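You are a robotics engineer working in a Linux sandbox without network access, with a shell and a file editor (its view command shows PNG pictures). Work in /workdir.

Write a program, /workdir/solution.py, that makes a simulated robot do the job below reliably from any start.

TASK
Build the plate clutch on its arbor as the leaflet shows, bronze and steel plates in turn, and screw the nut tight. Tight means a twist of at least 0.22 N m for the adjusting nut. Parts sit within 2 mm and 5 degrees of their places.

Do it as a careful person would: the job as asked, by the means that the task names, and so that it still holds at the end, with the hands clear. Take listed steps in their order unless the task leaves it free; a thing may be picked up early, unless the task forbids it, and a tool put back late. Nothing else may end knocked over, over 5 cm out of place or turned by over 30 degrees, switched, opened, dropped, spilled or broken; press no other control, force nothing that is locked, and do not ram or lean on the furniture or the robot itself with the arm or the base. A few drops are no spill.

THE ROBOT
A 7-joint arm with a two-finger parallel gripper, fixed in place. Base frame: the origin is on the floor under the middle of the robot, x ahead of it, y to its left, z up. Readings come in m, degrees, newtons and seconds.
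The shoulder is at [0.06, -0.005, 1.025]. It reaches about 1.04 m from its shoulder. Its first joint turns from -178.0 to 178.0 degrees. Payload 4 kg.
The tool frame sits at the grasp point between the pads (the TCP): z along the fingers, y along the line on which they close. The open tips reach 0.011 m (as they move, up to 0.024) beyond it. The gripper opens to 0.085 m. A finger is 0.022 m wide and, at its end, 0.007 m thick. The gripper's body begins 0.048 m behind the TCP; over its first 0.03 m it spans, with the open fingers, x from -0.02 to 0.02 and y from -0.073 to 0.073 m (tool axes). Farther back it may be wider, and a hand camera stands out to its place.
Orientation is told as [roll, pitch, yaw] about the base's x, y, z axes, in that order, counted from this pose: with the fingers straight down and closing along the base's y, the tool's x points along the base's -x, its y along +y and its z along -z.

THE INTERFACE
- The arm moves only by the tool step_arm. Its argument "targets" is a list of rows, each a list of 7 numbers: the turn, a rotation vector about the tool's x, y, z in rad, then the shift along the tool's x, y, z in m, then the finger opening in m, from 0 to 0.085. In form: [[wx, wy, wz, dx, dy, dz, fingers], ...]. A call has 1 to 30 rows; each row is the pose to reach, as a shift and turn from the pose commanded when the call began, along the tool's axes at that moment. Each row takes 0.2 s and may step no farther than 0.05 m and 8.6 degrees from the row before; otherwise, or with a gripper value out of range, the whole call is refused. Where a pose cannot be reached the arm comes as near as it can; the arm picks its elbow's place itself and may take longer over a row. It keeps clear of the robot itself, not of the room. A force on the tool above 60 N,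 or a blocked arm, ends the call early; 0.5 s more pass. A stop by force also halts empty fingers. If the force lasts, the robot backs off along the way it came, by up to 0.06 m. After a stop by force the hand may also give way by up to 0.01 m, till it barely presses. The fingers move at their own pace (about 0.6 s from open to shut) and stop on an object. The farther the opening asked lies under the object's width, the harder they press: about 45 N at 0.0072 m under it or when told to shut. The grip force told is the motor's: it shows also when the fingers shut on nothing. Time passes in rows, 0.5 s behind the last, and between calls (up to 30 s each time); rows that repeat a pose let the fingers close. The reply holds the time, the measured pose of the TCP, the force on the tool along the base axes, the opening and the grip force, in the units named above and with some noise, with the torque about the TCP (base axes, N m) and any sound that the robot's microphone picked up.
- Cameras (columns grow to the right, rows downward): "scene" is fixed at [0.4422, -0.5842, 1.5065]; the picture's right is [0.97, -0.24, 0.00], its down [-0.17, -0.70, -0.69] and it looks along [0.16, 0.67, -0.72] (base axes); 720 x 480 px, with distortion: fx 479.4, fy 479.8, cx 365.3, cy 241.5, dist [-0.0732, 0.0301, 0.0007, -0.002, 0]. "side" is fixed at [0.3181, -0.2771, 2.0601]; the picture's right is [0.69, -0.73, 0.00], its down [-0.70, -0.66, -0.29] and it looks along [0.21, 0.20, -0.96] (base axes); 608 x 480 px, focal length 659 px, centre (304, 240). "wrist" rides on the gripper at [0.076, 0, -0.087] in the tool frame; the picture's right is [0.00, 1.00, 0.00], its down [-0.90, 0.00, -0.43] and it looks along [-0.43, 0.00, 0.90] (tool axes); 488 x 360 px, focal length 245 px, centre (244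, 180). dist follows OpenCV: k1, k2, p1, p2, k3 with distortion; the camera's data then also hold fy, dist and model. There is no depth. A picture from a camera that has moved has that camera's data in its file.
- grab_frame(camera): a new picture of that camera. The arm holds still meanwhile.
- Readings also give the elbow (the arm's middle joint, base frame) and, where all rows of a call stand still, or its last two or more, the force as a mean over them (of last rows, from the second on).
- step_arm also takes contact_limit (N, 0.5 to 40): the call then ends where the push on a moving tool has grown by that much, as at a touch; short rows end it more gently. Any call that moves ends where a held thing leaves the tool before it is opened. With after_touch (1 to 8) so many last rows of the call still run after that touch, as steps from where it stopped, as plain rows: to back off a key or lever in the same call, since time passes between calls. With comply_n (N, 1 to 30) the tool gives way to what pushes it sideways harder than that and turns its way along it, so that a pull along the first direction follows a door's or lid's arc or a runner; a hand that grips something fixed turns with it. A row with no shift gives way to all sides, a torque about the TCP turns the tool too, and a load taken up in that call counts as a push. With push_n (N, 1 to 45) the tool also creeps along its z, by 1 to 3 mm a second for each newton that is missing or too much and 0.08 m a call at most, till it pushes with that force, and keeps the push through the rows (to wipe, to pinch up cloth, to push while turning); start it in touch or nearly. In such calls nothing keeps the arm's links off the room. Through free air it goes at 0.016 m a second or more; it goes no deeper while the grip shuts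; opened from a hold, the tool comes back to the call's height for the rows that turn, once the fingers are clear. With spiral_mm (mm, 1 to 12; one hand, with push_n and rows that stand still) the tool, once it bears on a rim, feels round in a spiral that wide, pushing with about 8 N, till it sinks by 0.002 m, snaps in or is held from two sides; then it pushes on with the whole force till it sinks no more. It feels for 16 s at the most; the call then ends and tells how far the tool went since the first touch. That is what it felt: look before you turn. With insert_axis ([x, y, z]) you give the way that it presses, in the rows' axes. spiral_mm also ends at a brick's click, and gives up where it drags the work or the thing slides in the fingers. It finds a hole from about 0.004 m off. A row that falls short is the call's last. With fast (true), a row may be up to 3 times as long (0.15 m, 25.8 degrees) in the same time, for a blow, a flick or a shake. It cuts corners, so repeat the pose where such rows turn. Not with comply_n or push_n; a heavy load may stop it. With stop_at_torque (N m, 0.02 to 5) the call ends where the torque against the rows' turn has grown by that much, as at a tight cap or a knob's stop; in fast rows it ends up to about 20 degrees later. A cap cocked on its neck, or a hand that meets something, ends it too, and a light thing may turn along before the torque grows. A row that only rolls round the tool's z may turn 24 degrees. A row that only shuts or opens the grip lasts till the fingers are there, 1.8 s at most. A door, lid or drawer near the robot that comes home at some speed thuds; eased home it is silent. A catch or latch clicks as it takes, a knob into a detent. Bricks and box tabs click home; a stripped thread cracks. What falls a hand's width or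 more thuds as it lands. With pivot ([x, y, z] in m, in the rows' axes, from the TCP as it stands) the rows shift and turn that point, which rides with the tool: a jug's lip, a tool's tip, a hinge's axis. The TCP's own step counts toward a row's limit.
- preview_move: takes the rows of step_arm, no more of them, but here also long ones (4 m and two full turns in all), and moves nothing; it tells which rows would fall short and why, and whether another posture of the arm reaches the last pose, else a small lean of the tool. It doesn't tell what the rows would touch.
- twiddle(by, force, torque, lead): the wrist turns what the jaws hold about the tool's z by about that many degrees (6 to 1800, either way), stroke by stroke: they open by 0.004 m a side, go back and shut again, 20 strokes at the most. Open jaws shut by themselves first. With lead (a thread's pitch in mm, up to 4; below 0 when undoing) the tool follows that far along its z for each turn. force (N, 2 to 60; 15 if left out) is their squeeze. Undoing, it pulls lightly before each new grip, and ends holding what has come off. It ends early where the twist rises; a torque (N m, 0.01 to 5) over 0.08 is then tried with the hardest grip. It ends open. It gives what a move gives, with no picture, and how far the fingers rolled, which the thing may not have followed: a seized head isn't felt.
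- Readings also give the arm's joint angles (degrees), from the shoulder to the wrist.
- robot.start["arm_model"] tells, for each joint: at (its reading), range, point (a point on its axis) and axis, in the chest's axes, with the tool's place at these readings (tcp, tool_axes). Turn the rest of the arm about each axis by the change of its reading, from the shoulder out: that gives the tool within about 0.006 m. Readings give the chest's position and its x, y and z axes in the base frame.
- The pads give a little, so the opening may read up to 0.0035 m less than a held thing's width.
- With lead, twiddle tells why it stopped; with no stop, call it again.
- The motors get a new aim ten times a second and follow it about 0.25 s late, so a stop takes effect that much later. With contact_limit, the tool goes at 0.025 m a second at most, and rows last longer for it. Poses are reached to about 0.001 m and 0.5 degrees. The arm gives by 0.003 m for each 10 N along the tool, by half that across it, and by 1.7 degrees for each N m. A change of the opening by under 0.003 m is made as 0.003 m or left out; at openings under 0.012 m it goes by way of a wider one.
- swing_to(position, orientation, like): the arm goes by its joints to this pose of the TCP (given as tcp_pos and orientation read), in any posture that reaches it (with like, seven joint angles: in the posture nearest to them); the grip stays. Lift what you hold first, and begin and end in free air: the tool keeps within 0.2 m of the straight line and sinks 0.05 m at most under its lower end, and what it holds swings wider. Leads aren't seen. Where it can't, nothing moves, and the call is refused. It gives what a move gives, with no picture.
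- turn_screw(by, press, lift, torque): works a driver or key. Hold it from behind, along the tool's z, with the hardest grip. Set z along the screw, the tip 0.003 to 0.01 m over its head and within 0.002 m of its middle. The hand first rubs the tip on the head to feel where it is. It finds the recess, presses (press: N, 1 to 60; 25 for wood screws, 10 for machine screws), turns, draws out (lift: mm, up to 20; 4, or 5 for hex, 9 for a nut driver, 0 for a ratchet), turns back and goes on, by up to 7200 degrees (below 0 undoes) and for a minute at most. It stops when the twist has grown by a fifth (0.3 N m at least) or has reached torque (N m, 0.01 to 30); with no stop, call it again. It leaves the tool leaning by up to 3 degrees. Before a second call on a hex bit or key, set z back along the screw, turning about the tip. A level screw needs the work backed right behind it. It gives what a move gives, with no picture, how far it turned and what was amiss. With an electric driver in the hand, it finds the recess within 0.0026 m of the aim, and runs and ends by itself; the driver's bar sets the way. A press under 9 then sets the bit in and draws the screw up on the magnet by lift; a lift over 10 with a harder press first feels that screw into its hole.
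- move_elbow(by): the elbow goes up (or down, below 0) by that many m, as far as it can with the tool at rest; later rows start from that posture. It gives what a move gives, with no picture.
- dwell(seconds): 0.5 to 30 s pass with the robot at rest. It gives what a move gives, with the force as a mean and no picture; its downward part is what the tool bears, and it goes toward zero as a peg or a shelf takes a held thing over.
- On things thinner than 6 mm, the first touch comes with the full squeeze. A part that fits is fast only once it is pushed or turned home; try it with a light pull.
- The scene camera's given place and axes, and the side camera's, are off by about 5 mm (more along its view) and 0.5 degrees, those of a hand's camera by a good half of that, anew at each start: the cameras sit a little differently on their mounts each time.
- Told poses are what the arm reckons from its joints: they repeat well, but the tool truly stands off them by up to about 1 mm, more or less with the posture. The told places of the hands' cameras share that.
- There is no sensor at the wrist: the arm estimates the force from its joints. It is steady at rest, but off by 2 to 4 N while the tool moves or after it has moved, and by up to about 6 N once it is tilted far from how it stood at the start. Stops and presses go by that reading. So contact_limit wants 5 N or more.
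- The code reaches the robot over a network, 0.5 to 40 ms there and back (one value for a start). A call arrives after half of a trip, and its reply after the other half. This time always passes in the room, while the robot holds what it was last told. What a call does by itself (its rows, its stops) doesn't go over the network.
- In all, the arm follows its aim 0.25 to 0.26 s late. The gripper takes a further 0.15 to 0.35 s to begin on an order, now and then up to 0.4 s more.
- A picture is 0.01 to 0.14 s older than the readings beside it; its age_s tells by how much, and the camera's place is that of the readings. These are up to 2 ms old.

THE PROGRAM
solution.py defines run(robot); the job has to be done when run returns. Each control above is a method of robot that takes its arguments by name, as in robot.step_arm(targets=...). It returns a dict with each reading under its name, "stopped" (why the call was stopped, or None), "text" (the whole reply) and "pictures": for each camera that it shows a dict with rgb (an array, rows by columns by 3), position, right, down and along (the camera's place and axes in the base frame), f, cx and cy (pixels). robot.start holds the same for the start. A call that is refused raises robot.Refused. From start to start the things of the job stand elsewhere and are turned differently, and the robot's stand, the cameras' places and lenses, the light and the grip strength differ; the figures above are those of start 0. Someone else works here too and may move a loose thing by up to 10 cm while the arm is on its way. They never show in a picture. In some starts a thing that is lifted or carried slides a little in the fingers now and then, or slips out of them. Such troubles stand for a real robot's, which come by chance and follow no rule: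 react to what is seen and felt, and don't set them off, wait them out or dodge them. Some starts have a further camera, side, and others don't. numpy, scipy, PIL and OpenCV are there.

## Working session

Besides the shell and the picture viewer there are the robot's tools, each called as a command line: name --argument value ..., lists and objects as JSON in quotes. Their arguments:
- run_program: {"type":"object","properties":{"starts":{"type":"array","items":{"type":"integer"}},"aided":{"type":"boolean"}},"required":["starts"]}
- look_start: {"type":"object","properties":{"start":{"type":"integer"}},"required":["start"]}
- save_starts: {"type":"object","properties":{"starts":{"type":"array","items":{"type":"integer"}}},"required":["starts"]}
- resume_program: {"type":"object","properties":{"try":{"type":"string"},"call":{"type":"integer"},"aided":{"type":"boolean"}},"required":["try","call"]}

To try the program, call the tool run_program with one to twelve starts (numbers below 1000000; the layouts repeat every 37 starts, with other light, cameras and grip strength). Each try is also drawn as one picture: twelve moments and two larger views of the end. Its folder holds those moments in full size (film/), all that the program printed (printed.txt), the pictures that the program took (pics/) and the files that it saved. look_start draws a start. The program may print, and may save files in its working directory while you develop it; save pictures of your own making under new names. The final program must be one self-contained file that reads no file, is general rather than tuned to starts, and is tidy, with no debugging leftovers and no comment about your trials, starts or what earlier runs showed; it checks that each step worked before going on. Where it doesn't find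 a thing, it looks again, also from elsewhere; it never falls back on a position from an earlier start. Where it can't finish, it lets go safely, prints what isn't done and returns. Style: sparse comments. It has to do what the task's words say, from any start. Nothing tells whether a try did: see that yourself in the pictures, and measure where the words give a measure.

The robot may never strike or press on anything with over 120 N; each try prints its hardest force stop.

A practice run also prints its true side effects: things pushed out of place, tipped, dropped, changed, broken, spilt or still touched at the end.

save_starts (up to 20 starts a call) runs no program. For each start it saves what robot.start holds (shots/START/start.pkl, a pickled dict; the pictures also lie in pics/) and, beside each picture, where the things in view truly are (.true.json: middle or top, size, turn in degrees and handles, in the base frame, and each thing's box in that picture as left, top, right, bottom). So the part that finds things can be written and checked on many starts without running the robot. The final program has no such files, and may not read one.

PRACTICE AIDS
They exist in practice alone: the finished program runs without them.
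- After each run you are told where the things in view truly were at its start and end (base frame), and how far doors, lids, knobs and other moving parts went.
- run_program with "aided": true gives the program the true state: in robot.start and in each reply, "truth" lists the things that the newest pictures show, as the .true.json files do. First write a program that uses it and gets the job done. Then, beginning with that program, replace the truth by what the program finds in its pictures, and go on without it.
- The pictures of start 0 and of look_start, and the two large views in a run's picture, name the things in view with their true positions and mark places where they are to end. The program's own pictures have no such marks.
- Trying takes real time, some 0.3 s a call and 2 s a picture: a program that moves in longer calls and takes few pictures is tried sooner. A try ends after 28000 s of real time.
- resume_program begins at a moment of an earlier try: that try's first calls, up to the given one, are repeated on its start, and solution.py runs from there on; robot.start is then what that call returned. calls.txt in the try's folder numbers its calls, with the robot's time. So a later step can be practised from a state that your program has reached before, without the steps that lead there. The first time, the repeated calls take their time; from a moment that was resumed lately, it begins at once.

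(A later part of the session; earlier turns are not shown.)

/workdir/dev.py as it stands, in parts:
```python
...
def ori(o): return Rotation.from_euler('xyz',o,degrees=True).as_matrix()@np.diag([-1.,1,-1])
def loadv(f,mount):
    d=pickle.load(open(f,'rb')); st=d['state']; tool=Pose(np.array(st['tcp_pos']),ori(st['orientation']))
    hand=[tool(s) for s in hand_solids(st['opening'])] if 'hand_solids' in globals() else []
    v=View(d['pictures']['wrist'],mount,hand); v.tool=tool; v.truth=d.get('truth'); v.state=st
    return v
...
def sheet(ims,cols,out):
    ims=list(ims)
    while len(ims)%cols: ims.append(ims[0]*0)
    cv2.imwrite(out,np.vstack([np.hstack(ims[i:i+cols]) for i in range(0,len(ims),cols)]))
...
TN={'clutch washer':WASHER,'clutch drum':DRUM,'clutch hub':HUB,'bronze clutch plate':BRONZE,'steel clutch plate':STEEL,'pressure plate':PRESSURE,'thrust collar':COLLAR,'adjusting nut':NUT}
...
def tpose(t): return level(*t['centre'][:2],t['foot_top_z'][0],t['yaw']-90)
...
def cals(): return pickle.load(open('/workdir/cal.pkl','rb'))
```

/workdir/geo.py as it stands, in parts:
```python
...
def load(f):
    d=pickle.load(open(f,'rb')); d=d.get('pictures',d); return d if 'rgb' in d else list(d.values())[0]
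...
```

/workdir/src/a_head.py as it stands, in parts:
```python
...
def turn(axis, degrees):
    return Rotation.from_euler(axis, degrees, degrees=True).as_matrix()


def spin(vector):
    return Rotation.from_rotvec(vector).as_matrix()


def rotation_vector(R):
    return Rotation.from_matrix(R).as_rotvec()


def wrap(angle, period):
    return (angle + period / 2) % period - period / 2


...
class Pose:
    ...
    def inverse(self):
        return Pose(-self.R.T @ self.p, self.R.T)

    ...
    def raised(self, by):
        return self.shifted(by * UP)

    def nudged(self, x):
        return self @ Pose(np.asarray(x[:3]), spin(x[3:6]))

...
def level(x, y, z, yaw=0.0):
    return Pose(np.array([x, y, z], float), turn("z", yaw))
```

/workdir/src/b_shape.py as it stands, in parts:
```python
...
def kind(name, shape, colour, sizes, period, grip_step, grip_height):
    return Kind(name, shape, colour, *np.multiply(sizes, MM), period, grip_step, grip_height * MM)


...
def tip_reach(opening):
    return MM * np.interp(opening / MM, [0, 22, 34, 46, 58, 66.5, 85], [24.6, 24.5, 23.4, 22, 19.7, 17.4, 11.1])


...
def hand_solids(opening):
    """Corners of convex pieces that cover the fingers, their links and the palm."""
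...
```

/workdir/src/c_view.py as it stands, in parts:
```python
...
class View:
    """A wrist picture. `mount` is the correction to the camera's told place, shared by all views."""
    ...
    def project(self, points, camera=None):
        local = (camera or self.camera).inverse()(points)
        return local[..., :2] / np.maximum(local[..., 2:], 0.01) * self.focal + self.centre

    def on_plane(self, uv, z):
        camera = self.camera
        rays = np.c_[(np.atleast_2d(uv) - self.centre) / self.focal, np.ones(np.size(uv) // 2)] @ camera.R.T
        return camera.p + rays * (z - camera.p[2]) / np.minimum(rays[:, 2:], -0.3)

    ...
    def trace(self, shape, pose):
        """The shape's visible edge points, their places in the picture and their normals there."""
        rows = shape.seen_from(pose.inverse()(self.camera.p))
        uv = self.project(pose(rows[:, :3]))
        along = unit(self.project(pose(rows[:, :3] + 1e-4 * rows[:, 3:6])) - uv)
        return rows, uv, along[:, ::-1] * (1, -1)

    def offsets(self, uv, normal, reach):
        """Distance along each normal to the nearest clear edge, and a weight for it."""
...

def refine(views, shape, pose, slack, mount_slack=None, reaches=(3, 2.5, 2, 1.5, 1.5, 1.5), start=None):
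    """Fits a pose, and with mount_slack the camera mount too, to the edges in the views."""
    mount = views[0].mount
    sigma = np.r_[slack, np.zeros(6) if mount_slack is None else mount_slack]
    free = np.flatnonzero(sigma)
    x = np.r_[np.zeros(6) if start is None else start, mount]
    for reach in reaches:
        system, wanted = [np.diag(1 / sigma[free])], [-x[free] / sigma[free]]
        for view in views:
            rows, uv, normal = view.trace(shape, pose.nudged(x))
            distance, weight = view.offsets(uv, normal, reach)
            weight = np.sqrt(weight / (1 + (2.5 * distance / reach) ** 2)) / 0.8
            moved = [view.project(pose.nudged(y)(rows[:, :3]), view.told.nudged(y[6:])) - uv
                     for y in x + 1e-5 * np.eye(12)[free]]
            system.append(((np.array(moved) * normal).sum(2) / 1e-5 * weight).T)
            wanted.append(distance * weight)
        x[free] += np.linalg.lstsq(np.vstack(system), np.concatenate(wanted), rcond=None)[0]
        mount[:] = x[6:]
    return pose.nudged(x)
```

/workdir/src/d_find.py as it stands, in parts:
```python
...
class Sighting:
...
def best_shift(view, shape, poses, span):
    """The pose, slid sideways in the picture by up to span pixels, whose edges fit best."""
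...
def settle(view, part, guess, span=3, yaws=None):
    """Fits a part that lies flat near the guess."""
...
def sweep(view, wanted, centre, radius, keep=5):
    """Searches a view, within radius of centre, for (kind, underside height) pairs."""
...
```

```bash
cd /workdir; python - <<'EOF'
s=open('src/c_view.py').read()
a=s.index("def refine(")
s=s[:a]+'''def refine(views, shape, pose, slack, mount_slack=None, reaches=(3, 2.5, 2, 1.5, 1.5), axes=None):
    """Fits a pose, and with mount_slack the camera's mount too, to the edges in the views.

    slack holds the likely shifts and turns, along the given axes or else the shape's own.
    """
    mount = views[0].mount
    frame = Pose(pose.p, pose.R if axes is None else axes)
    inner = frame.inverse() @ pose
    sigma = np.r_[slack, np.zeros(6) if mount_slack is None else mount_slack]
    free = np.flatnonzero(sigma)
    x = np.r_[np.zeros(6), mount]
    for reach in reaches:
        system, wanted = [np.diag(1 / sigma[free])], [-x[free] / sigma[free]]
        for view in views:
            rows, uv, normal = view.trace(shape, frame.nudged(x) @ inner)
            distance, weight = view.offsets(uv, normal, reach)
            weight = np.sqrt(weight / (1 + (2.5 * distance / reach) ** 2)) / 0.8
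            points = inner(rows[:, :3])
            moved = [view.project(frame.nudged(y)(points), view.told.nudged(y[6:])) - uv
                     for y in x + 1e-5 * np.eye(12)[free]]
            system.append(((np.array(moved) * normal).sum(2) / 1e-5 * weight).T)
            wanted.append(distance * weight)
        x[free] += np.linalg.lstsq(np.vstack(system), np.concatenate(wanted), rcond=None)[0]
        mount[:] = x[6:]
    return frame.nudged(x) @ inner

'''
open('src/c_view.py','w').write(s)
EOF
cat >> src/d_find.py <<'EOF'

def spot_arbor(view, table):
    """The blue patch that looks most like the arbor's foot, with its score."""
    blue = cv2.morphologyEx(view.colours["blue"] * view.clear, cv2.MORPH_CLOSE, np.ones((5, 5)))
    outlines, _ = cv2.findContours(blue.astype(np.uint8), cv2.RETR_EXTERNAL, cv2.CHAIN_APPROX_NONE)
    found = [(0.0, None)]
    for outline in outlines:
        patch = view.on_plane(outline[:, 0], table + 7 * MM)[:, :2] / MM
        middle, size, angle = cv2.minAreaRect(patch.astype(np.float32))
        if not (55 < min(size) < 110 and 75 < max(size) < 135):
            continue
        yaws = wrap(angle, 90) + np.add.outer([0, 90], [-6, -3, 0, 3, 6]).ravel()
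        pose = best_shift(view, ARBOR, [level(*np.multiply(middle, MM), table, wrap(y, 180)) for y in yaws], 12)
        pose = refine([view], ARBOR, pose, [5 * MM, 5 * MM, 5 * MM, 0, 0, 0.05])
        support, shown = view.support(ARBOR, pose)
        found.append((support * shown, pose))
    return max(found, key=lambda f: f[0])


def calibrate(views, guess):
    """Finds the camera's mount and the arbor from views that are turned about the arbor."""
    fits = [refine([view], ARBOR, best_shift(view, ARBOR, [guess], 24), [5 * MM, 5 * MM, 3 * MM, 0, 0, 0.02])
            for view in views]
    system = np.vstack([np.c_[-view.told.R, np.eye(3)[:, :2]] for view in views])
    wanted = np.concatenate([fit.p - (0, 0, guess.p[2]) for fit in fits])
    solution = np.linalg.lstsq(system, wanted, rcond=None)[0]
    views[0].mount[:3] += solution[:3]
    return refine(views, ARBOR, Pose(np.r_[solution[3:], guess.p[2]], guess.R), [2 * MM, 2 * MM, 1e-5, 0, 0, 0.02],
                  [4 * MM] * 3 + [0.008] * 3, reaches=(4, 3, 3, 2, 2, 1.5, 1.5, 1.5))


def agree(views, sightings):
    """Scores each sighting by all the views that show its place, and keeps the best on each spot."""
    kept = []
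    for seen in sorted(sightings, key=lambda s: -s.score):
        if seen.score < 0.4 or any(overlap(seen, other) for other in kept):
            continue
        showing = [view for view in views if view.support(seen.kind.shape, seen.pose)[1] > 0.85]
        scores = sorted(settle(view, seen.kind, seen.pose, 3, [0]).score for view in showing)
        kept.append(Sighting(seen.kind, seen.pose, np.mean(scores[-2:] + [seen.score])))
    return sorted((seen for seen in kept if seen.score > 0.45), key=lambda s: -s.score)


def overlap(a, b):
    return np.linalg.norm((a.pose.p - b.pose.p)[:2]) < 0.4 * (a.kind.width + b.kind.width)

EOF
cat > src/f_arm.py <<'EOF'

# ---------------------------------------------------------------- the arm

SHOULDER = np.array([0.06, -0.005, 1.025])
WRIST_BEHIND_TCP = 0.3095
WRIST_REACH = 0.722
CAMERA_ON_HAND = np.array([0.076, 0.0, -0.087])
WIDE_OPEN = 0.085


class Trouble(Exception):
    pass


def hand_axes(heading, lean=0.0):
    """At heading 0 the camera is on the far side; a lean above 0 points the fingers toward the camera's side."""
    return turn("z", heading) @ HAND_DOWN @ turn("y", lean)


def heading_of(R):
    return Pose(np.zeros(3), R @ HAND_DOWN).yaw


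def bearing(point):
    return np.degrees(np.arctan2(point[1] - SHOULDER[1], point[0] - SHOULDER[0]))


def stretch(tool):
    return np.linalg.norm(tool.p - WRIST_BEHIND_TCP * tool.R[:, 2] - SHOULDER)


class Arm:
    def __init__(self, robot):
        self.robot = robot
        self.mount = np.zeros(6)
        self.fingers = WIDE_OPEN
        self.take(robot.start)

    def take(self, reply):
        """Adopts a reply after which the commanded pose is the measured one."""
        self.reply = reply
        self.goal = self.tool
        return reply

    @property
    def tool(self):
        R = turn("xyz", self.reply["orientation"]) @ np.diag([-1.0, 1.0, -1.0])
        return Pose(np.array(self.reply["tcp_pos"], float), R)

    @property
    def force(self):
        return np.array(self.reply["ft_force"], float)

    def path_to(self, target, step):
        """Even steps from the commanded pose that turn the wrist the way its joint allows."""
        roll = self.reply["joint angles"][-1]
        first, last = roll + wrap(heading_of(self.goal.R) - roll, 360), heading_of(target.R)
        if abs(wrap(last - first, 360)) < 20:
            last = first + wrap(last - first, 360)
        leaning = turn("z", -first) @ self.goal.R
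        bend = rotation_vector(leaning.T @ turn("z", -last) @ target.R)
        angle = abs(last - first) + np.degrees(np.linalg.norm(bend))
        count = int(max(np.linalg.norm(target.p - self.goal.p) / step, angle / 8)) + 1
        return [Pose(self.goal.p + s * (target.p - self.goal.p),
                     turn("z", first + s * (last - first)) @ leaning @ spin(s * bend))
                for s in np.arange(1, count + 1) / count]

    def follow(self, poses, pressing=False, **options):
        """Runs through the poses. Returns why it ended early, or None."""
        while poses:
            count = next((k for k, pose in enumerate(poses[:30])
                          if np.linalg.norm(rotation_vector(self.goal.R.T @ pose.R)) > 2.6), 30)
            now, poses = poses[:count], poses[count:]
            steps = [self.goal.inverse() @ pose for pose in now]
            rows = [[*map(float, rotation_vector(s.R)), *map(float, s.p), float(self.fingers)] for s in steps]
            self.reply = self.robot.step_arm(targets=rows, **options)
            self.goal = now[-1]
            if self.reply["stopped"]:
                return self.take(self.reply)["stopped"]
            miss = self.goal.inverse() @ self.tool
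            if not pressing and (np.linalg.norm(miss.p) > 5 * MM or np.linalg.norm(rotation_vector(miss.R)) > 0.04):
                self.take(self.reply)
                return "the arm fell short"
        return None

    def move(self, target, fingers=None, step=0.04, **options):
        if fingers is not None:
            self.fingers = min(fingers, WIDE_OPEN)
        return self.follow(self.path_to(target, step), **options)

    def grip(self, fingers):
        return self.move(self.goal, fingers)

    def align(self, target, tolerance=0.4 * MM, tries=3):
        """Moves there and trims away what the joints leave over."""
        stop = self.move(target, step=0.02)
        for _ in range(tries):
            error, twist = target.p - self.tool.p, rotation_vector(target.R @ self.tool.R.T)
            if stop or (np.abs(error).max() < tolerance and np.linalg.norm(twist) < 0.009):
                break
            stop = self.move(Pose(self.goal.p + 0.7 * error, spin(0.6 * twist) @ self.goal.R))
        return stop

    def feel_down(self, depth, limit=9):
        """Goes straight down till something is felt. Returns why it stopped, or None."""
        return self.move(self.goal.raised(-depth), step=4 * MM, contact_limit=limit)

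    def look(self):
        picture = self.robot.grab_frame(camera="wrist")["pictures"]["wrist"]
        return View(picture, self.mount, [self.tool(solid) for solid in hand_solids(self.reply["opening"])])

    def look_at(self, point, height=0.3):
        """A picture of the point from that far above it, with the hand leaning as its reach requires."""
        for lean in range(12, 60, 3):
            R = hand_axes(0.7 * bearing(point), lean)
            sight = R @ turn("y", -16) @ UP
            tool = Pose(point + sight * height / sight[2] - R @ CAMERA_ON_HAND, R)
            if stretch(tool) < WRIST_REACH - 0.01:
                break
        self.move(tool, WIDE_OPEN)
        return self.look()

EOF
cat > src/g_job.py <<'EOF'

# ---------------------------------------------------------------- the job

USUAL_TABLE = 0.74
PEG_SEAT = 19 * MM
STUD_TOP = 90.7 * MM
ON_PEGS = (WASHER, BRONZE, STEEL, COLLAR)
STACK = [(WASHER, 22), (DRUM, 26), (HUB, 38), (BRONZE, 38), (STEEL, 42), (BRONZE, 46), (STEEL, 50), (BRONZE, 54),
         (STEEL, 58), (BRONZE, 62), (PRESSURE, 66), (COLLAR, 77)]


class Job:
    def __init__(self, robot):
        self.robot = robot
        self.arm = Arm(robot)

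    def unfold(self):
        home = Pose(np.array([0.54, 0.0, 1.05]), hand_axes(0))
        try:
            self.arm.take(self.robot.swing_to(position=home.p.tolist(), orientation=[0, 0, 180],
                                              like=[0, 30, 0, 80, 0, 70, 0]))
        except self.robot.Refused:
            self.arm.move(self.arm.goal.raised(max(0.0, home.p[2] - self.arm.goal.p[2])))
        self.arm.move(home, WIDE_OPEN)

    def find_arbor(self):
        for x, y in [(0.63, 0.03), (0.63, 0.25), (0.63, -0.2), (0.5, 0.0), (0.75, 0.0)]:
            score, guess = spot_arbor(self.arm.look_at(np.array([x, y, USUAL_TABLE]), 0.38), USUAL_TABLE)
            if score > 0.35 and self.measure_arbor(guess):
                return
        raise Trouble("the arbor was not found")

    def measure_arbor(self, guess):
        """Calibrates the camera on the arbor and feels for the height of its stud."""
        arm = self.arm
        score, guess = spot_arbor(arm.look_at(guess.p, 0.28), guess.p[2])
        if score < 0.35:
            return False
        views = []
        for height, heading in [(0.18, 0), (0.125, 90), (0.125, -90), (0.12, 0)]:
            arm.move(Pose(guess.raised(height).p, hand_axes(heading)))
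            views.append(arm.look())
        arbor = calibrate(views, guess)
        arm.move(Pose(arbor.raised(0.135).p, hand_axes(0)))
        arm.grip(0.0)
        if not arm.feel_down(0.035, 7):
            raise Trouble("the arbor's stud was not felt")
        table = arm.tool.p[2] - tip_reach(0.0) - STUD_TOP
        arm.move(arm.goal.raised(0.05))
        self.arbor = calibrate(views, level(*arbor.p[:2], table, arbor.yaw))
        self.table = table
        if min(view.support(ARBOR, self.arbor)[0] for view in views) > 0.35:
            return True
        arm.mount[:] = 0
        return False

    def survey(self):
        spots = [(-0.08, 0), (-0.08, -0.27), (0.1, -0.27), (0.1, 0), (0.1, 0.25), (-0.08, 0.25)]
        views = [self.arm.look_at(self.arbor.p + (x, y, 0)) for x, y in spots]
        kinds = ON_PEGS + (DRUM, HUB, PRESSURE, NUT)
        wanted = [(part, self.table + PEG_SEAT * (part in ON_PEGS)) for part in kinds]
        self.parts = agree(views, [seen for view in views for seen in sweep(view, wanted, self.arbor.p, 0.47)])
        return views

EOF
cat > mk.sh <<'EOF'
#!/bin/bash
cd /workdir; cat src/[a-y]_*.py $1 > solution.py
EOF
chmod +x mk.sh; cat > tail_survey.py <<'EOF'

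def run(robot):
    import pickle
    pics=[]; look=Arm.look
    def lk(self):
        r=self.robot.grab_frame(camera='wrist'); p=dict(r['pictures']['wrist'])
        pics.append(dict(pictures={'wrist':p},truth=r.get('truth'),state={k:self.reply[k] for k in('tcp_pos','orientation','opening','clock')}))
        return View(p, self.mount, [self.tool(s) for s in hand_solids(self.reply['opening'])])
    Arm.look=lk
    j=Job(robot)
    try:
        j.unfold(); j.find_arbor(); j.survey()
        pickle.dump(dict(pics=pics,mount=j.arm.mount,arbor=(j.arbor.p,j.arbor.R),truth0=robot.start.get('truth')),open('survey.pkl','wb'))
        print(len(pics),len(j.parts),round(j.table,4),j.arm.reply['clock'])
    except Exception:
        pickle.dump(dict(pics=pics),open('fail.pkl','wb')); raise
EOF
./mk.sh tail_survey.py; python - <<'EOF'
exec(open('/workdir/dev.py').read())
A=[]
for s in range(37):
    d=pickle.load(open(f'/workdir/shots/{s}/start.pkl','rb')); A.append([*d['tcp_pos'],*d['orientation'],*d['chest position'],*d['joint angles']])
A=np.array(A); print(A.min(0),A.max(0),sep='\n')
for s,(m,p) in cals().items():
    m0=np.zeros(6); v=loadv(f'/workdir/runs/010_start{s}/high.pkl',m0); sc,g=spot_arbor(v,.74)
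    V=[loadv(f'/workdir/runs/010_start{s}/cal{i}.pkl',m0) for i in range(4)]; a=calibrate(V,g); a=calibrate(V,level(*a.p[:2],.74,a.yaw)); print(s,round(sc,2),(g.p-p)*1000,(a.p-p)*1000,(m0-m)*1000)
EOF
```

```text
[   0.19   -0.35    1.02   -0.1    -0.2    -0.2    -0.     -0.      1.02  -54.    -48.    -90.7    70.1   -14.     71.   -156.7 ]
[  0.47   0.39   1.13   0.1    0.1    0.1    0.     0.     1.02 127.8   37.4   78.5   97.2   46.9  103.7  147.4 ]
2 0.67 [0.43 1.61 7.37] [-0.  0. -0.] [ 0.14  0.    0.01  0.01 -0.8   1.67]
3 0.68 [3.88 4.01 3.29] [-0.  0.  0.] [-0.02  0.04  0.02  0.25  0.12 -0.29]
5 0.65 [-0.92 -2.25 -6.  ] [ 0.   -0.    0.01] [ 0.02 -0.   -0.01 -0.02 -0.09  0.23]
7 0.66 [-0.36 -0.12  0.7 ] [ 0. -0.  0.] [-0.19 -0.   -0.   -0.02  1.06 -2.24]
19 0.65 [ 3.04 -0.    4.18] [-0.  0. -0.] [ 0.11  0.01  0.    0.07 -0.67  1.43]
23 0.62 [ 1.07  0.75 -0.39] [0. 0. 0.] [ 0.    0.01 -0.    0.02 -0.03  0.07]
```

run_program --starts '[12,17,8,1,4,10]' --aided true

```text
start 12: the program ran to its end; ended at 41 s after 31 calls; force stops 0; side effects: none; picture: runs/019_start12/film.png
truly, at the start (base frame, m): clutch washer middle [0.538, 0.13, 0.761], turned -90.0 degrees; clutch drum middle [0.646, -0.222, 0.762], turned -55.0 degrees; clutch hub middle [0.556, -0.058, 0.756], turned 22.0 degrees; bronze clutch plate middle [0.63, 0.15, 0.761], turned -90.0 degrees; steel clutch plate middle [0.63, -0.34, 0.761], turned -73.0 degrees; bronze clutch plate middle [0.63, 0.058, 0.761], turned -68.0 degrees; steel clutch plate middle [0.63, -0.425, 0.761], turned -39.0 degrees; bronze clutch plate middle [0.722, 0.15, 0.761], turned -46.0 degrees; steel clutch plate middle [0.72, -0.34, 0.761], turned -5.0 degrees; bronze clutch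 plate middle [0.722, 0.058, 0.761], turned -24.0 degrees; pressure plate middle [0.897, -0.34, 0.745], turned -135.0 degrees; thrust collar middle [0.72, -0.425, 0.761], turned -90.0 degrees; adjusting nut middle [0.513, -0.436, 0.747], turned -121.0 degrees
truly, at the end (base frame, m): clutch washer middle [0.538, 0.13, 0.761], turned -90.0 degrees; clutch drum middle [0.646, -0.222, 0.762], turned -55.0 degrees; clutch hub middle [0.556, -0.058, 0.756], turned 22.0 degrees; bronze clutch plate middle [0.63, 0.15, 0.761], turned -90.0 degrees; steel clutch plate middle [0.63, -0.34, 0.761], turned -73.0 degrees; bronze clutch plate middle [0.63, 0.058, 0.761], turned -68.0 degrees; steel clutch plate middle [0.63, -0.425, 0.761], turned -39.0 degrees; bronze clutch plate middle [0.722, 0.15, 0.761], turned -46.0 degrees; steel clutch plate middle [0.72, -0.34, 0.761], turned -5.0 degrees; bronze clutch plate middle [0.722, 0.058, 0.761], turned -24.0 degrees; pressure plate middle [0.897, -0.34, 0.745], turned -135.0 degrees; thrust collar middle [0.72, -0.425, 0.761], turned -90.0 degrees; adjusting nut middle [0.513, -0.436, 0.747], turned -121.0 degrees; clutch leaflet middle [0.947, -0.026, 0.873], turned -84.0 degrees
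12 14 0.7396 41.4

start 17: the program ran to its end; ended at 41 s after 31 calls; force stops 0; side effects: none; picture: runs/019_start17/film.png
truly, at the start (base frame, m): clutch washer middle [0.538, 0.18, 0.761], turned -90.0 degrees; clutch drum middle [0.563, -0.05, 0.762], turned 17.0 degrees; clutch hub middle [0.551, -0.275, 0.756], turned 156.0 degrees; bronze clutch plate middle [0.63, 0.2, 0.761], turned -90.0 degrees; steel clutch plate middle [0.63, -0.29, 0.761], turned -73.0 degrees; bronze clutch plate middle [0.63, 0.108, 0.761], turned -68.0 degrees; steel clutch plate middle [0.63, -0.375, 0.761], turned -39.0 degrees; bronze clutch plate middle [0.722, 0.2, 0.761], turned -46.0 degrees; steel clutch plate middle [0.72, -0.29, 0.761], turned -5.0 degrees; bronze clutch plate middle [0.722, 0.108, 0.761], turned -24.0 degrees; pressure plate middle [0.79, -0.459, 0.745], turned 172.0 degrees; thrust collar middle [0.72, -0.375, 0.761], turned -90.0 degrees; adjusting nut middle [0.69, -0.001, 0.747], turned 29.0 degrees
truly, at the end (base frame, m): clutch washer middle [0.538, 0.18, 0.761], turned -90.0 degrees; clutch drum middle [0.563, -0.05, 0.762], turned 17.0 degrees; clutch hub middle [0.551, -0.275, 0.756], turned 156.0 degrees; bronze clutch plate middle [0.63, 0.2, 0.761], turned -90.0 degrees; steel clutch plate middle [0.63, -0.29, 0.761], turned -73.0 degrees; bronze clutch plate middle [0.63, 0.108, 0.761], turned -68.0 degrees; steel clutch plate middle [0.63, -0.375, 0.761], turned -39.0 degrees; bronze clutch plate middle [0.722, 0.2, 0.761], turned -46.0 degrees; steel clutch plate middle [0.72, -0.29, 0.761], turned -5.0 degrees; bronze clutch plate middle [0.722, 0.108, 0.761], turned -24.0 degrees; pressure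 plate middle [0.79, -0.459, 0.745], turned 172.0 degrees; thrust collar middle [0.72, -0.375, 0.761], turned -90.0 degrees; adjusting nut middle [0.69, -0.001, 0.747], turned 29.0 degrees
12 14 0.7396 41.1

start 8: the program ran to its end; ended at 47 s after 31 calls; force stops 0; side effects: none; picture: runs/019_start8/film.png
truly, at the start (base frame, m): clutch washer middle [0.588, 0.13, 0.761], turned -90.0 degrees; clutch drum middle [0.759, -0.048, 0.762], turned 33.0 degrees; clutch hub middle [0.569, -0.048, 0.756], turned -7.0 degrees; bronze clutch plate middle [0.68, 0.15, 0.761], turned -90.0 degrees; steel clutch plate middle [0.68, -0.34, 0.761], turned -73.0 degrees; bronze clutch plate middle [0.68, 0.058, 0.761], turned -68.0 degrees; steel clutch plate middle [0.68, -0.425, 0.761], turned -39.0 degrees; bronze clutch plate middle [0.772, 0.15, 0.761], turned -46.0 degrees; steel clutch plate middle [0.77, -0.34, 0.761], turned -5.0 degrees; bronze clutch plate middle [0.772, 0.058, 0.761], turned -24.0 degrees; pressure plate middle [0.63, -0.156, 0.745], turned 102.0 degrees; thrust collar middle [0.77, -0.425, 0.761], turned -90.0 degrees; adjusting nut middle [0.613, -0.246, 0.747], turned 166.0 degrees
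truly, at the end (base frame, m): clutch washer middle [0.588, 0.13, 0.761], turned -90.0 degrees; clutch drum middle [0.759, -0.048, 0.762], turned 33.0 degrees; clutch hub middle [0.569, -0.048, 0.756], turned -7.0 degrees; bronze clutch plate middle [0.68, 0.15, 0.761], turned -90.0 degrees; steel clutch plate middle [0.68, -0.34, 0.761], turned -73.0 degrees; bronze clutch plate middle [0.68, 0.058, 0.761], turned -68.0 degrees; steel clutch plate middle [0.68, -0.425, 0.761], turned -39.0 degrees; bronze clutch plate middle [0.772, 0.15, 0.761], turned -46.0 degrees; steel clutch plate middle [0.77, -0.34, 0.761], turned -5.0 degrees; bronze clutch plate middle [0.772, 0.058, 0.761], turned -24.0 degrees; pressure plate middle [0.63, -0.156, 0.745], turned 102.0 degrees; thrust collar middle [0.77, -0.425, 0.761], turned -90.0 degrees; adjusting nut middle [0.613, -0.246, 0.747], turned 166.0 degrees; clutch leaflet middle [0.965, -0.149, 0.873], turned -84.0 degrees
12 13 0.7392 46.9

start 1: the program ran to its end; ended at 41 s after 31 calls; force stops 0; side effects: none; picture: runs/019_start1/film.png
truly, at the start (base frame, m): clutch washer middle [0.588, 0.33, 0.761], turned -90.0 degrees; clutch drum middle [0.612, 0.059, 0.762], turned -83.0 degrees; clutch hub middle [0.58, 0.394, 0.756], turned -139.0 degrees; bronze clutch plate middle [0.68, 0.35, 0.761], turned -90.0 degrees; steel clutch plate middle [0.68, -0.14, 0.761], turned -73.0 degrees; bronze clutch plate middle [0.68, 0.258, 0.761], turned -68.0 degrees; steel clutch plate middle [0.68, -0.225, 0.761], turned -39.0 degrees; bronze clutch plate middle [0.772, 0.35, 0.761], turned -46.0 degrees; steel clutch plate middle [0.77, -0.14, 0.761], turned -5.0 degrees; bronze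 clutch plate middle [0.772, 0.258, 0.761], turned -24.0 degrees; pressure plate middle [0.578, 0.175, 0.745], turned -139.0 degrees; thrust collar middle [0.77, -0.225, 0.761], turned -90.0 degrees; adjusting nut middle [0.744, -0.062, 0.747], turned 138.0 degrees
truly, at the end (base frame, m): clutch washer middle [0.588, 0.33, 0.761], turned -90.0 degrees; clutch drum middle [0.612, 0.059, 0.762], turned -83.0 degrees; clutch hub middle [0.58, 0.394, 0.756], turned -139.0 degrees; bronze clutch plate middle [0.68, 0.35, 0.761], turned -90.0 degrees; steel clutch plate middle [0.68, -0.14, 0.761], turned -73.0 degrees; bronze clutch plate middle [0.68, 0.258, 0.761], turned -68.0 degrees; steel clutch plate middle [0.68, -0.225, 0.761], turned -39.0 degrees; bronze clutch plate middle [0.772, 0.35, 0.761], turned -46.0 degrees; steel clutch plate middle [0.77, -0.14, 0.761], turned -5.0 degrees; bronze clutch plate middle [0.772, 0.258, 0.761], turned -24.0 degrees; pressure plate middle [0.578, 0.175, 0.745], turned -139.0 degrees; thrust collar middle [0.77, -0.225, 0.761], turned -90.0 degrees; adjusting nut middle [0.744, -0.062, 0.747], turned 138.0 degrees
12 12 0.7389 41.4

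start 4: the program ran to its end; ended at 40 s after 31 calls; force stops 0; side effects: none; picture: runs/019_start4/film.png
truly, at the start (base frame, m): clutch washer middle [0.538, 0.28, 0.761], turned -90.0 degrees; clutch drum middle [0.555, 0.118, 0.762], turned -72.0 degrees; clutch hub middle [0.805, 0.179, 0.756], turned 61.0 degrees; bronze clutch plate middle [0.63, 0.3, 0.761], turned -90.0 degrees; steel clutch plate middle [0.63, -0.19, 0.761], turned -73.0 degrees; bronze clutch plate middle [0.63, 0.208, 0.761], turned -68.0 degrees; steel clutch plate middle [0.63, -0.275, 0.761], turned -39.0 degrees; bronze clutch plate middle [0.722, 0.3, 0.761], turned -46.0 degrees; steel clutch plate middle [0.72, -0.19, 0.761], turned -5.0 degrees; bronze clutch plate middle [0.722, 0.208, 0.761], turned -24.0 degrees; pressure plate middle [0.524, -0.238, 0.745], turned 31.0 degrees; thrust collar middle [0.72, -0.275, 0.761], turned -90.0 degrees; adjusting nut middle [0.759, -0.102, 0.747], turned -54.0 degrees; gear spacer middle [0.595, -0.5, 0.748], turned -90.0 degrees; flanged bush middle [0.675, -0.47, 0.751], turned -90.0 degrees; brass thumb nut middle [0.525, -0.595, 0.747], turned -90.0 degrees
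truly, at the end (base frame, m): clutch washer middle [0.538, 0.28, 0.761], turned -90.0 degrees; clutch drum middle [0.555, 0.118, 0.762], turned -72.0 degrees; clutch hub middle [0.805, 0.179, 0.756], turned 61.0 degrees; bronze clutch plate middle [0.63, 0.3, 0.761], turned -90.0 degrees; steel clutch plate middle [0.63, -0.19, 0.761], turned -73.0 degrees; bronze clutch plate middle [0.63, 0.208, 0.761], turned -68.0 degrees; steel clutch plate middle [0.63, -0.275, 0.761], turned -39.0 degrees; bronze clutch plate middle [0.722, 0.3, 0.761], turned -46.0 degrees; steel clutch plate middle [0.72, -0.19, 0.761], turned -5.0 degrees; bronze clutch plate middle [0.722, 0.208, 0.761], turned -24.0 degrees; pressure plate middle [0.524, -0.238, 0.745], turned 31.0 degrees; thrust collar middle [0.72, -0.275, 0.761], turned -90.0 degrees; adjusting nut middle [0.759, -0.102, 0.747], turned -54.0 degrees; clutch leaflet middle [0.953, 0.126, 0.873], turned -91.0 degrees
12 14 0.7387 39.9

start 10: the program ran to its end; ended at 44 s after 31 calls; force stops 0; side effects: none; picture: runs/019_start10/film.png
truly, at the start (base frame, m): clutch washer middle [0.438, 0.13, 0.761], turned -90.0 degrees; clutch drum middle [0.418, -0.211, 0.762], turned 156.0 degrees; clutch hub middle [0.719, 0.038, 0.756], turned 165.0 degrees; bronze clutch plate middle [0.53, 0.15, 0.761], turned -90.0 degrees; steel clutch plate middle [0.53, -0.34, 0.761], turned -73.0 degrees; bronze clutch plate middle [0.53, 0.058, 0.761], turned -68.0 degrees; steel clutch plate middle [0.53, -0.425, 0.761], turned -39.0 degrees; bronze clutch plate middle [0.622, 0.15, 0.761], turned -46.0 degrees; steel clutch plate middle [0.62, -0.34, 0.761], turned -5.0 degrees; bronze clutch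 plate middle [0.622, 0.058, 0.761], turned -24.0 degrees; pressure plate middle [0.553, -0.033, 0.745], turned -89.0 degrees; thrust collar middle [0.62, -0.425, 0.761], turned -90.0 degrees; adjusting nut middle [0.694, -0.42, 0.747], turned 93.0 degrees
truly, at the end (base frame, m): clutch washer middle [0.438, 0.13, 0.761], turned -90.0 degrees; clutch drum middle [0.418, -0.211, 0.762], turned 156.0 degrees; clutch hub middle [0.719, 0.038, 0.756], turned 165.0 degrees; bronze clutch plate middle [0.53, 0.15, 0.761], turned -90.0 degrees; steel clutch plate middle [0.53, -0.34, 0.761], turned -73.0 degrees; bronze clutch plate middle [0.53, 0.058, 0.761], turned -68.0 degrees; steel clutch plate middle [0.53, -0.425, 0.761], turned -39.0 degrees; bronze clutch plate middle [0.622, 0.15, 0.761], turned -46.0 degrees; steel clutch plate middle [0.62, -0.34, 0.761], turned -5.0 degrees; bronze clutch plate middle [0.622, 0.058, 0.761], turned -24.0 degrees; pressure plate middle [0.553, -0.033, 0.745], turned -89.0 degrees; thrust collar middle [0.62, -0.425, 0.761], turned -90.0 degrees; adjusting nut middle [0.694, -0.42, 0.747], turned 93.0 degrees
12 14 0.739 44.4
```

```bash
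cd /workdir; sed -i 's/^STUD_TOP = 90.7 \* MM/STUD_TOP = 90 * MM/' src/g_job.py; cat >> dev.py <<'EOF'
def mkview(d,mount):
    st=d['state']; tool=Pose(np.array(st['tcp_pos']),ori(st['orientation']))
    v=View(d['pictures']['wrist'],mount,[tool(s) for s in hand_solids(st['opening'])]); v.tool=tool; v.truth=d.get('truth'); v.state=st
    return v
def raw(v): return np.ascontiguousarray(v.rgb[::-1,::-1,::-1]).astype(np.uint8)
def alltruth(pics):
    T={}
    for p in pics:
        for t in p['truth'] or []: T[(t['name'],round(t['centre'][0],2),round(t['centre'][1],2))]=t
    return list(T.values())
EOF
cat > t7.py <<'EOF'
exec(open('dev.py').read())
for s in [12,17,8,1,4,10]:
    d=pickle.load(open(f'runs/019_start{s}/survey.pkl','rb')); V=[mkview(p,d['mount']) for p in d['pics']]; A=Pose(*d['arbor']); tb=A.p[2]
    W=[(k,tb+.019*(k in ON_PEGS)) for k in ON_PEGS+(DRUM,HUB,PRESSURE,NUT)]
    S=[q for v in V[-6:] for q in sweep(v,W,A.p,.47)]; P=agree(V[-6:],S); T=[(TN[t['name']],tpose(t)) for t in alltruth(d['pics']) if t['name'] in TN]
    ok=[q for q in P if any(k is q.kind and np.linalg.norm(p.p-q.pose.p)<.006 for k,p in T)]
    print(s,'min true',round(min(q.score for q in ok),2),'false',[(q.kind.name,round(q.score,2),(q.pose.p-A.p)[:2]) for q in P if q not in ok],'missed',[(k.name,[(round(q.score,2)) for q in S if q.kind is k and np.linalg.norm(p.p-q.pose.p)<.01]) for k,p in T if not any(q.kind is k and np.linalg.norm(p.p-q.pose.p)<.006 for q in P)])
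    if s in(1,12): sheet([raw(v) for v in V[-6:]],3,f'v/s{s}.png')
cv2.imwrite('v/a.png',np.vstack([cv2.imread('v/s1.png'),cv2.imread('v/s12.png')]))
EOF
python t7.py
```

```text
12 min true 0.65 false [('adjusting nut', np.float64(0.56), array([ 0.23, -0.03]))] missed []
17 min true 0.67 false [('adjusting nut', np.float64(0.57), array([ 0.25, -0.19]))] missed []
8 min true 0.58 false [] missed []
1 min true 0.47 false [] missed [('thrust collar', [])]
4 min true 0.71 false [('adjusting nut', np.float64(0.56), array([ 0.21, -0.02]))] missed []
10 min true 0.6 false [('adjusting nut', np.float64(0.54), array([ 0.24, -0.2 ]))] missed []
```

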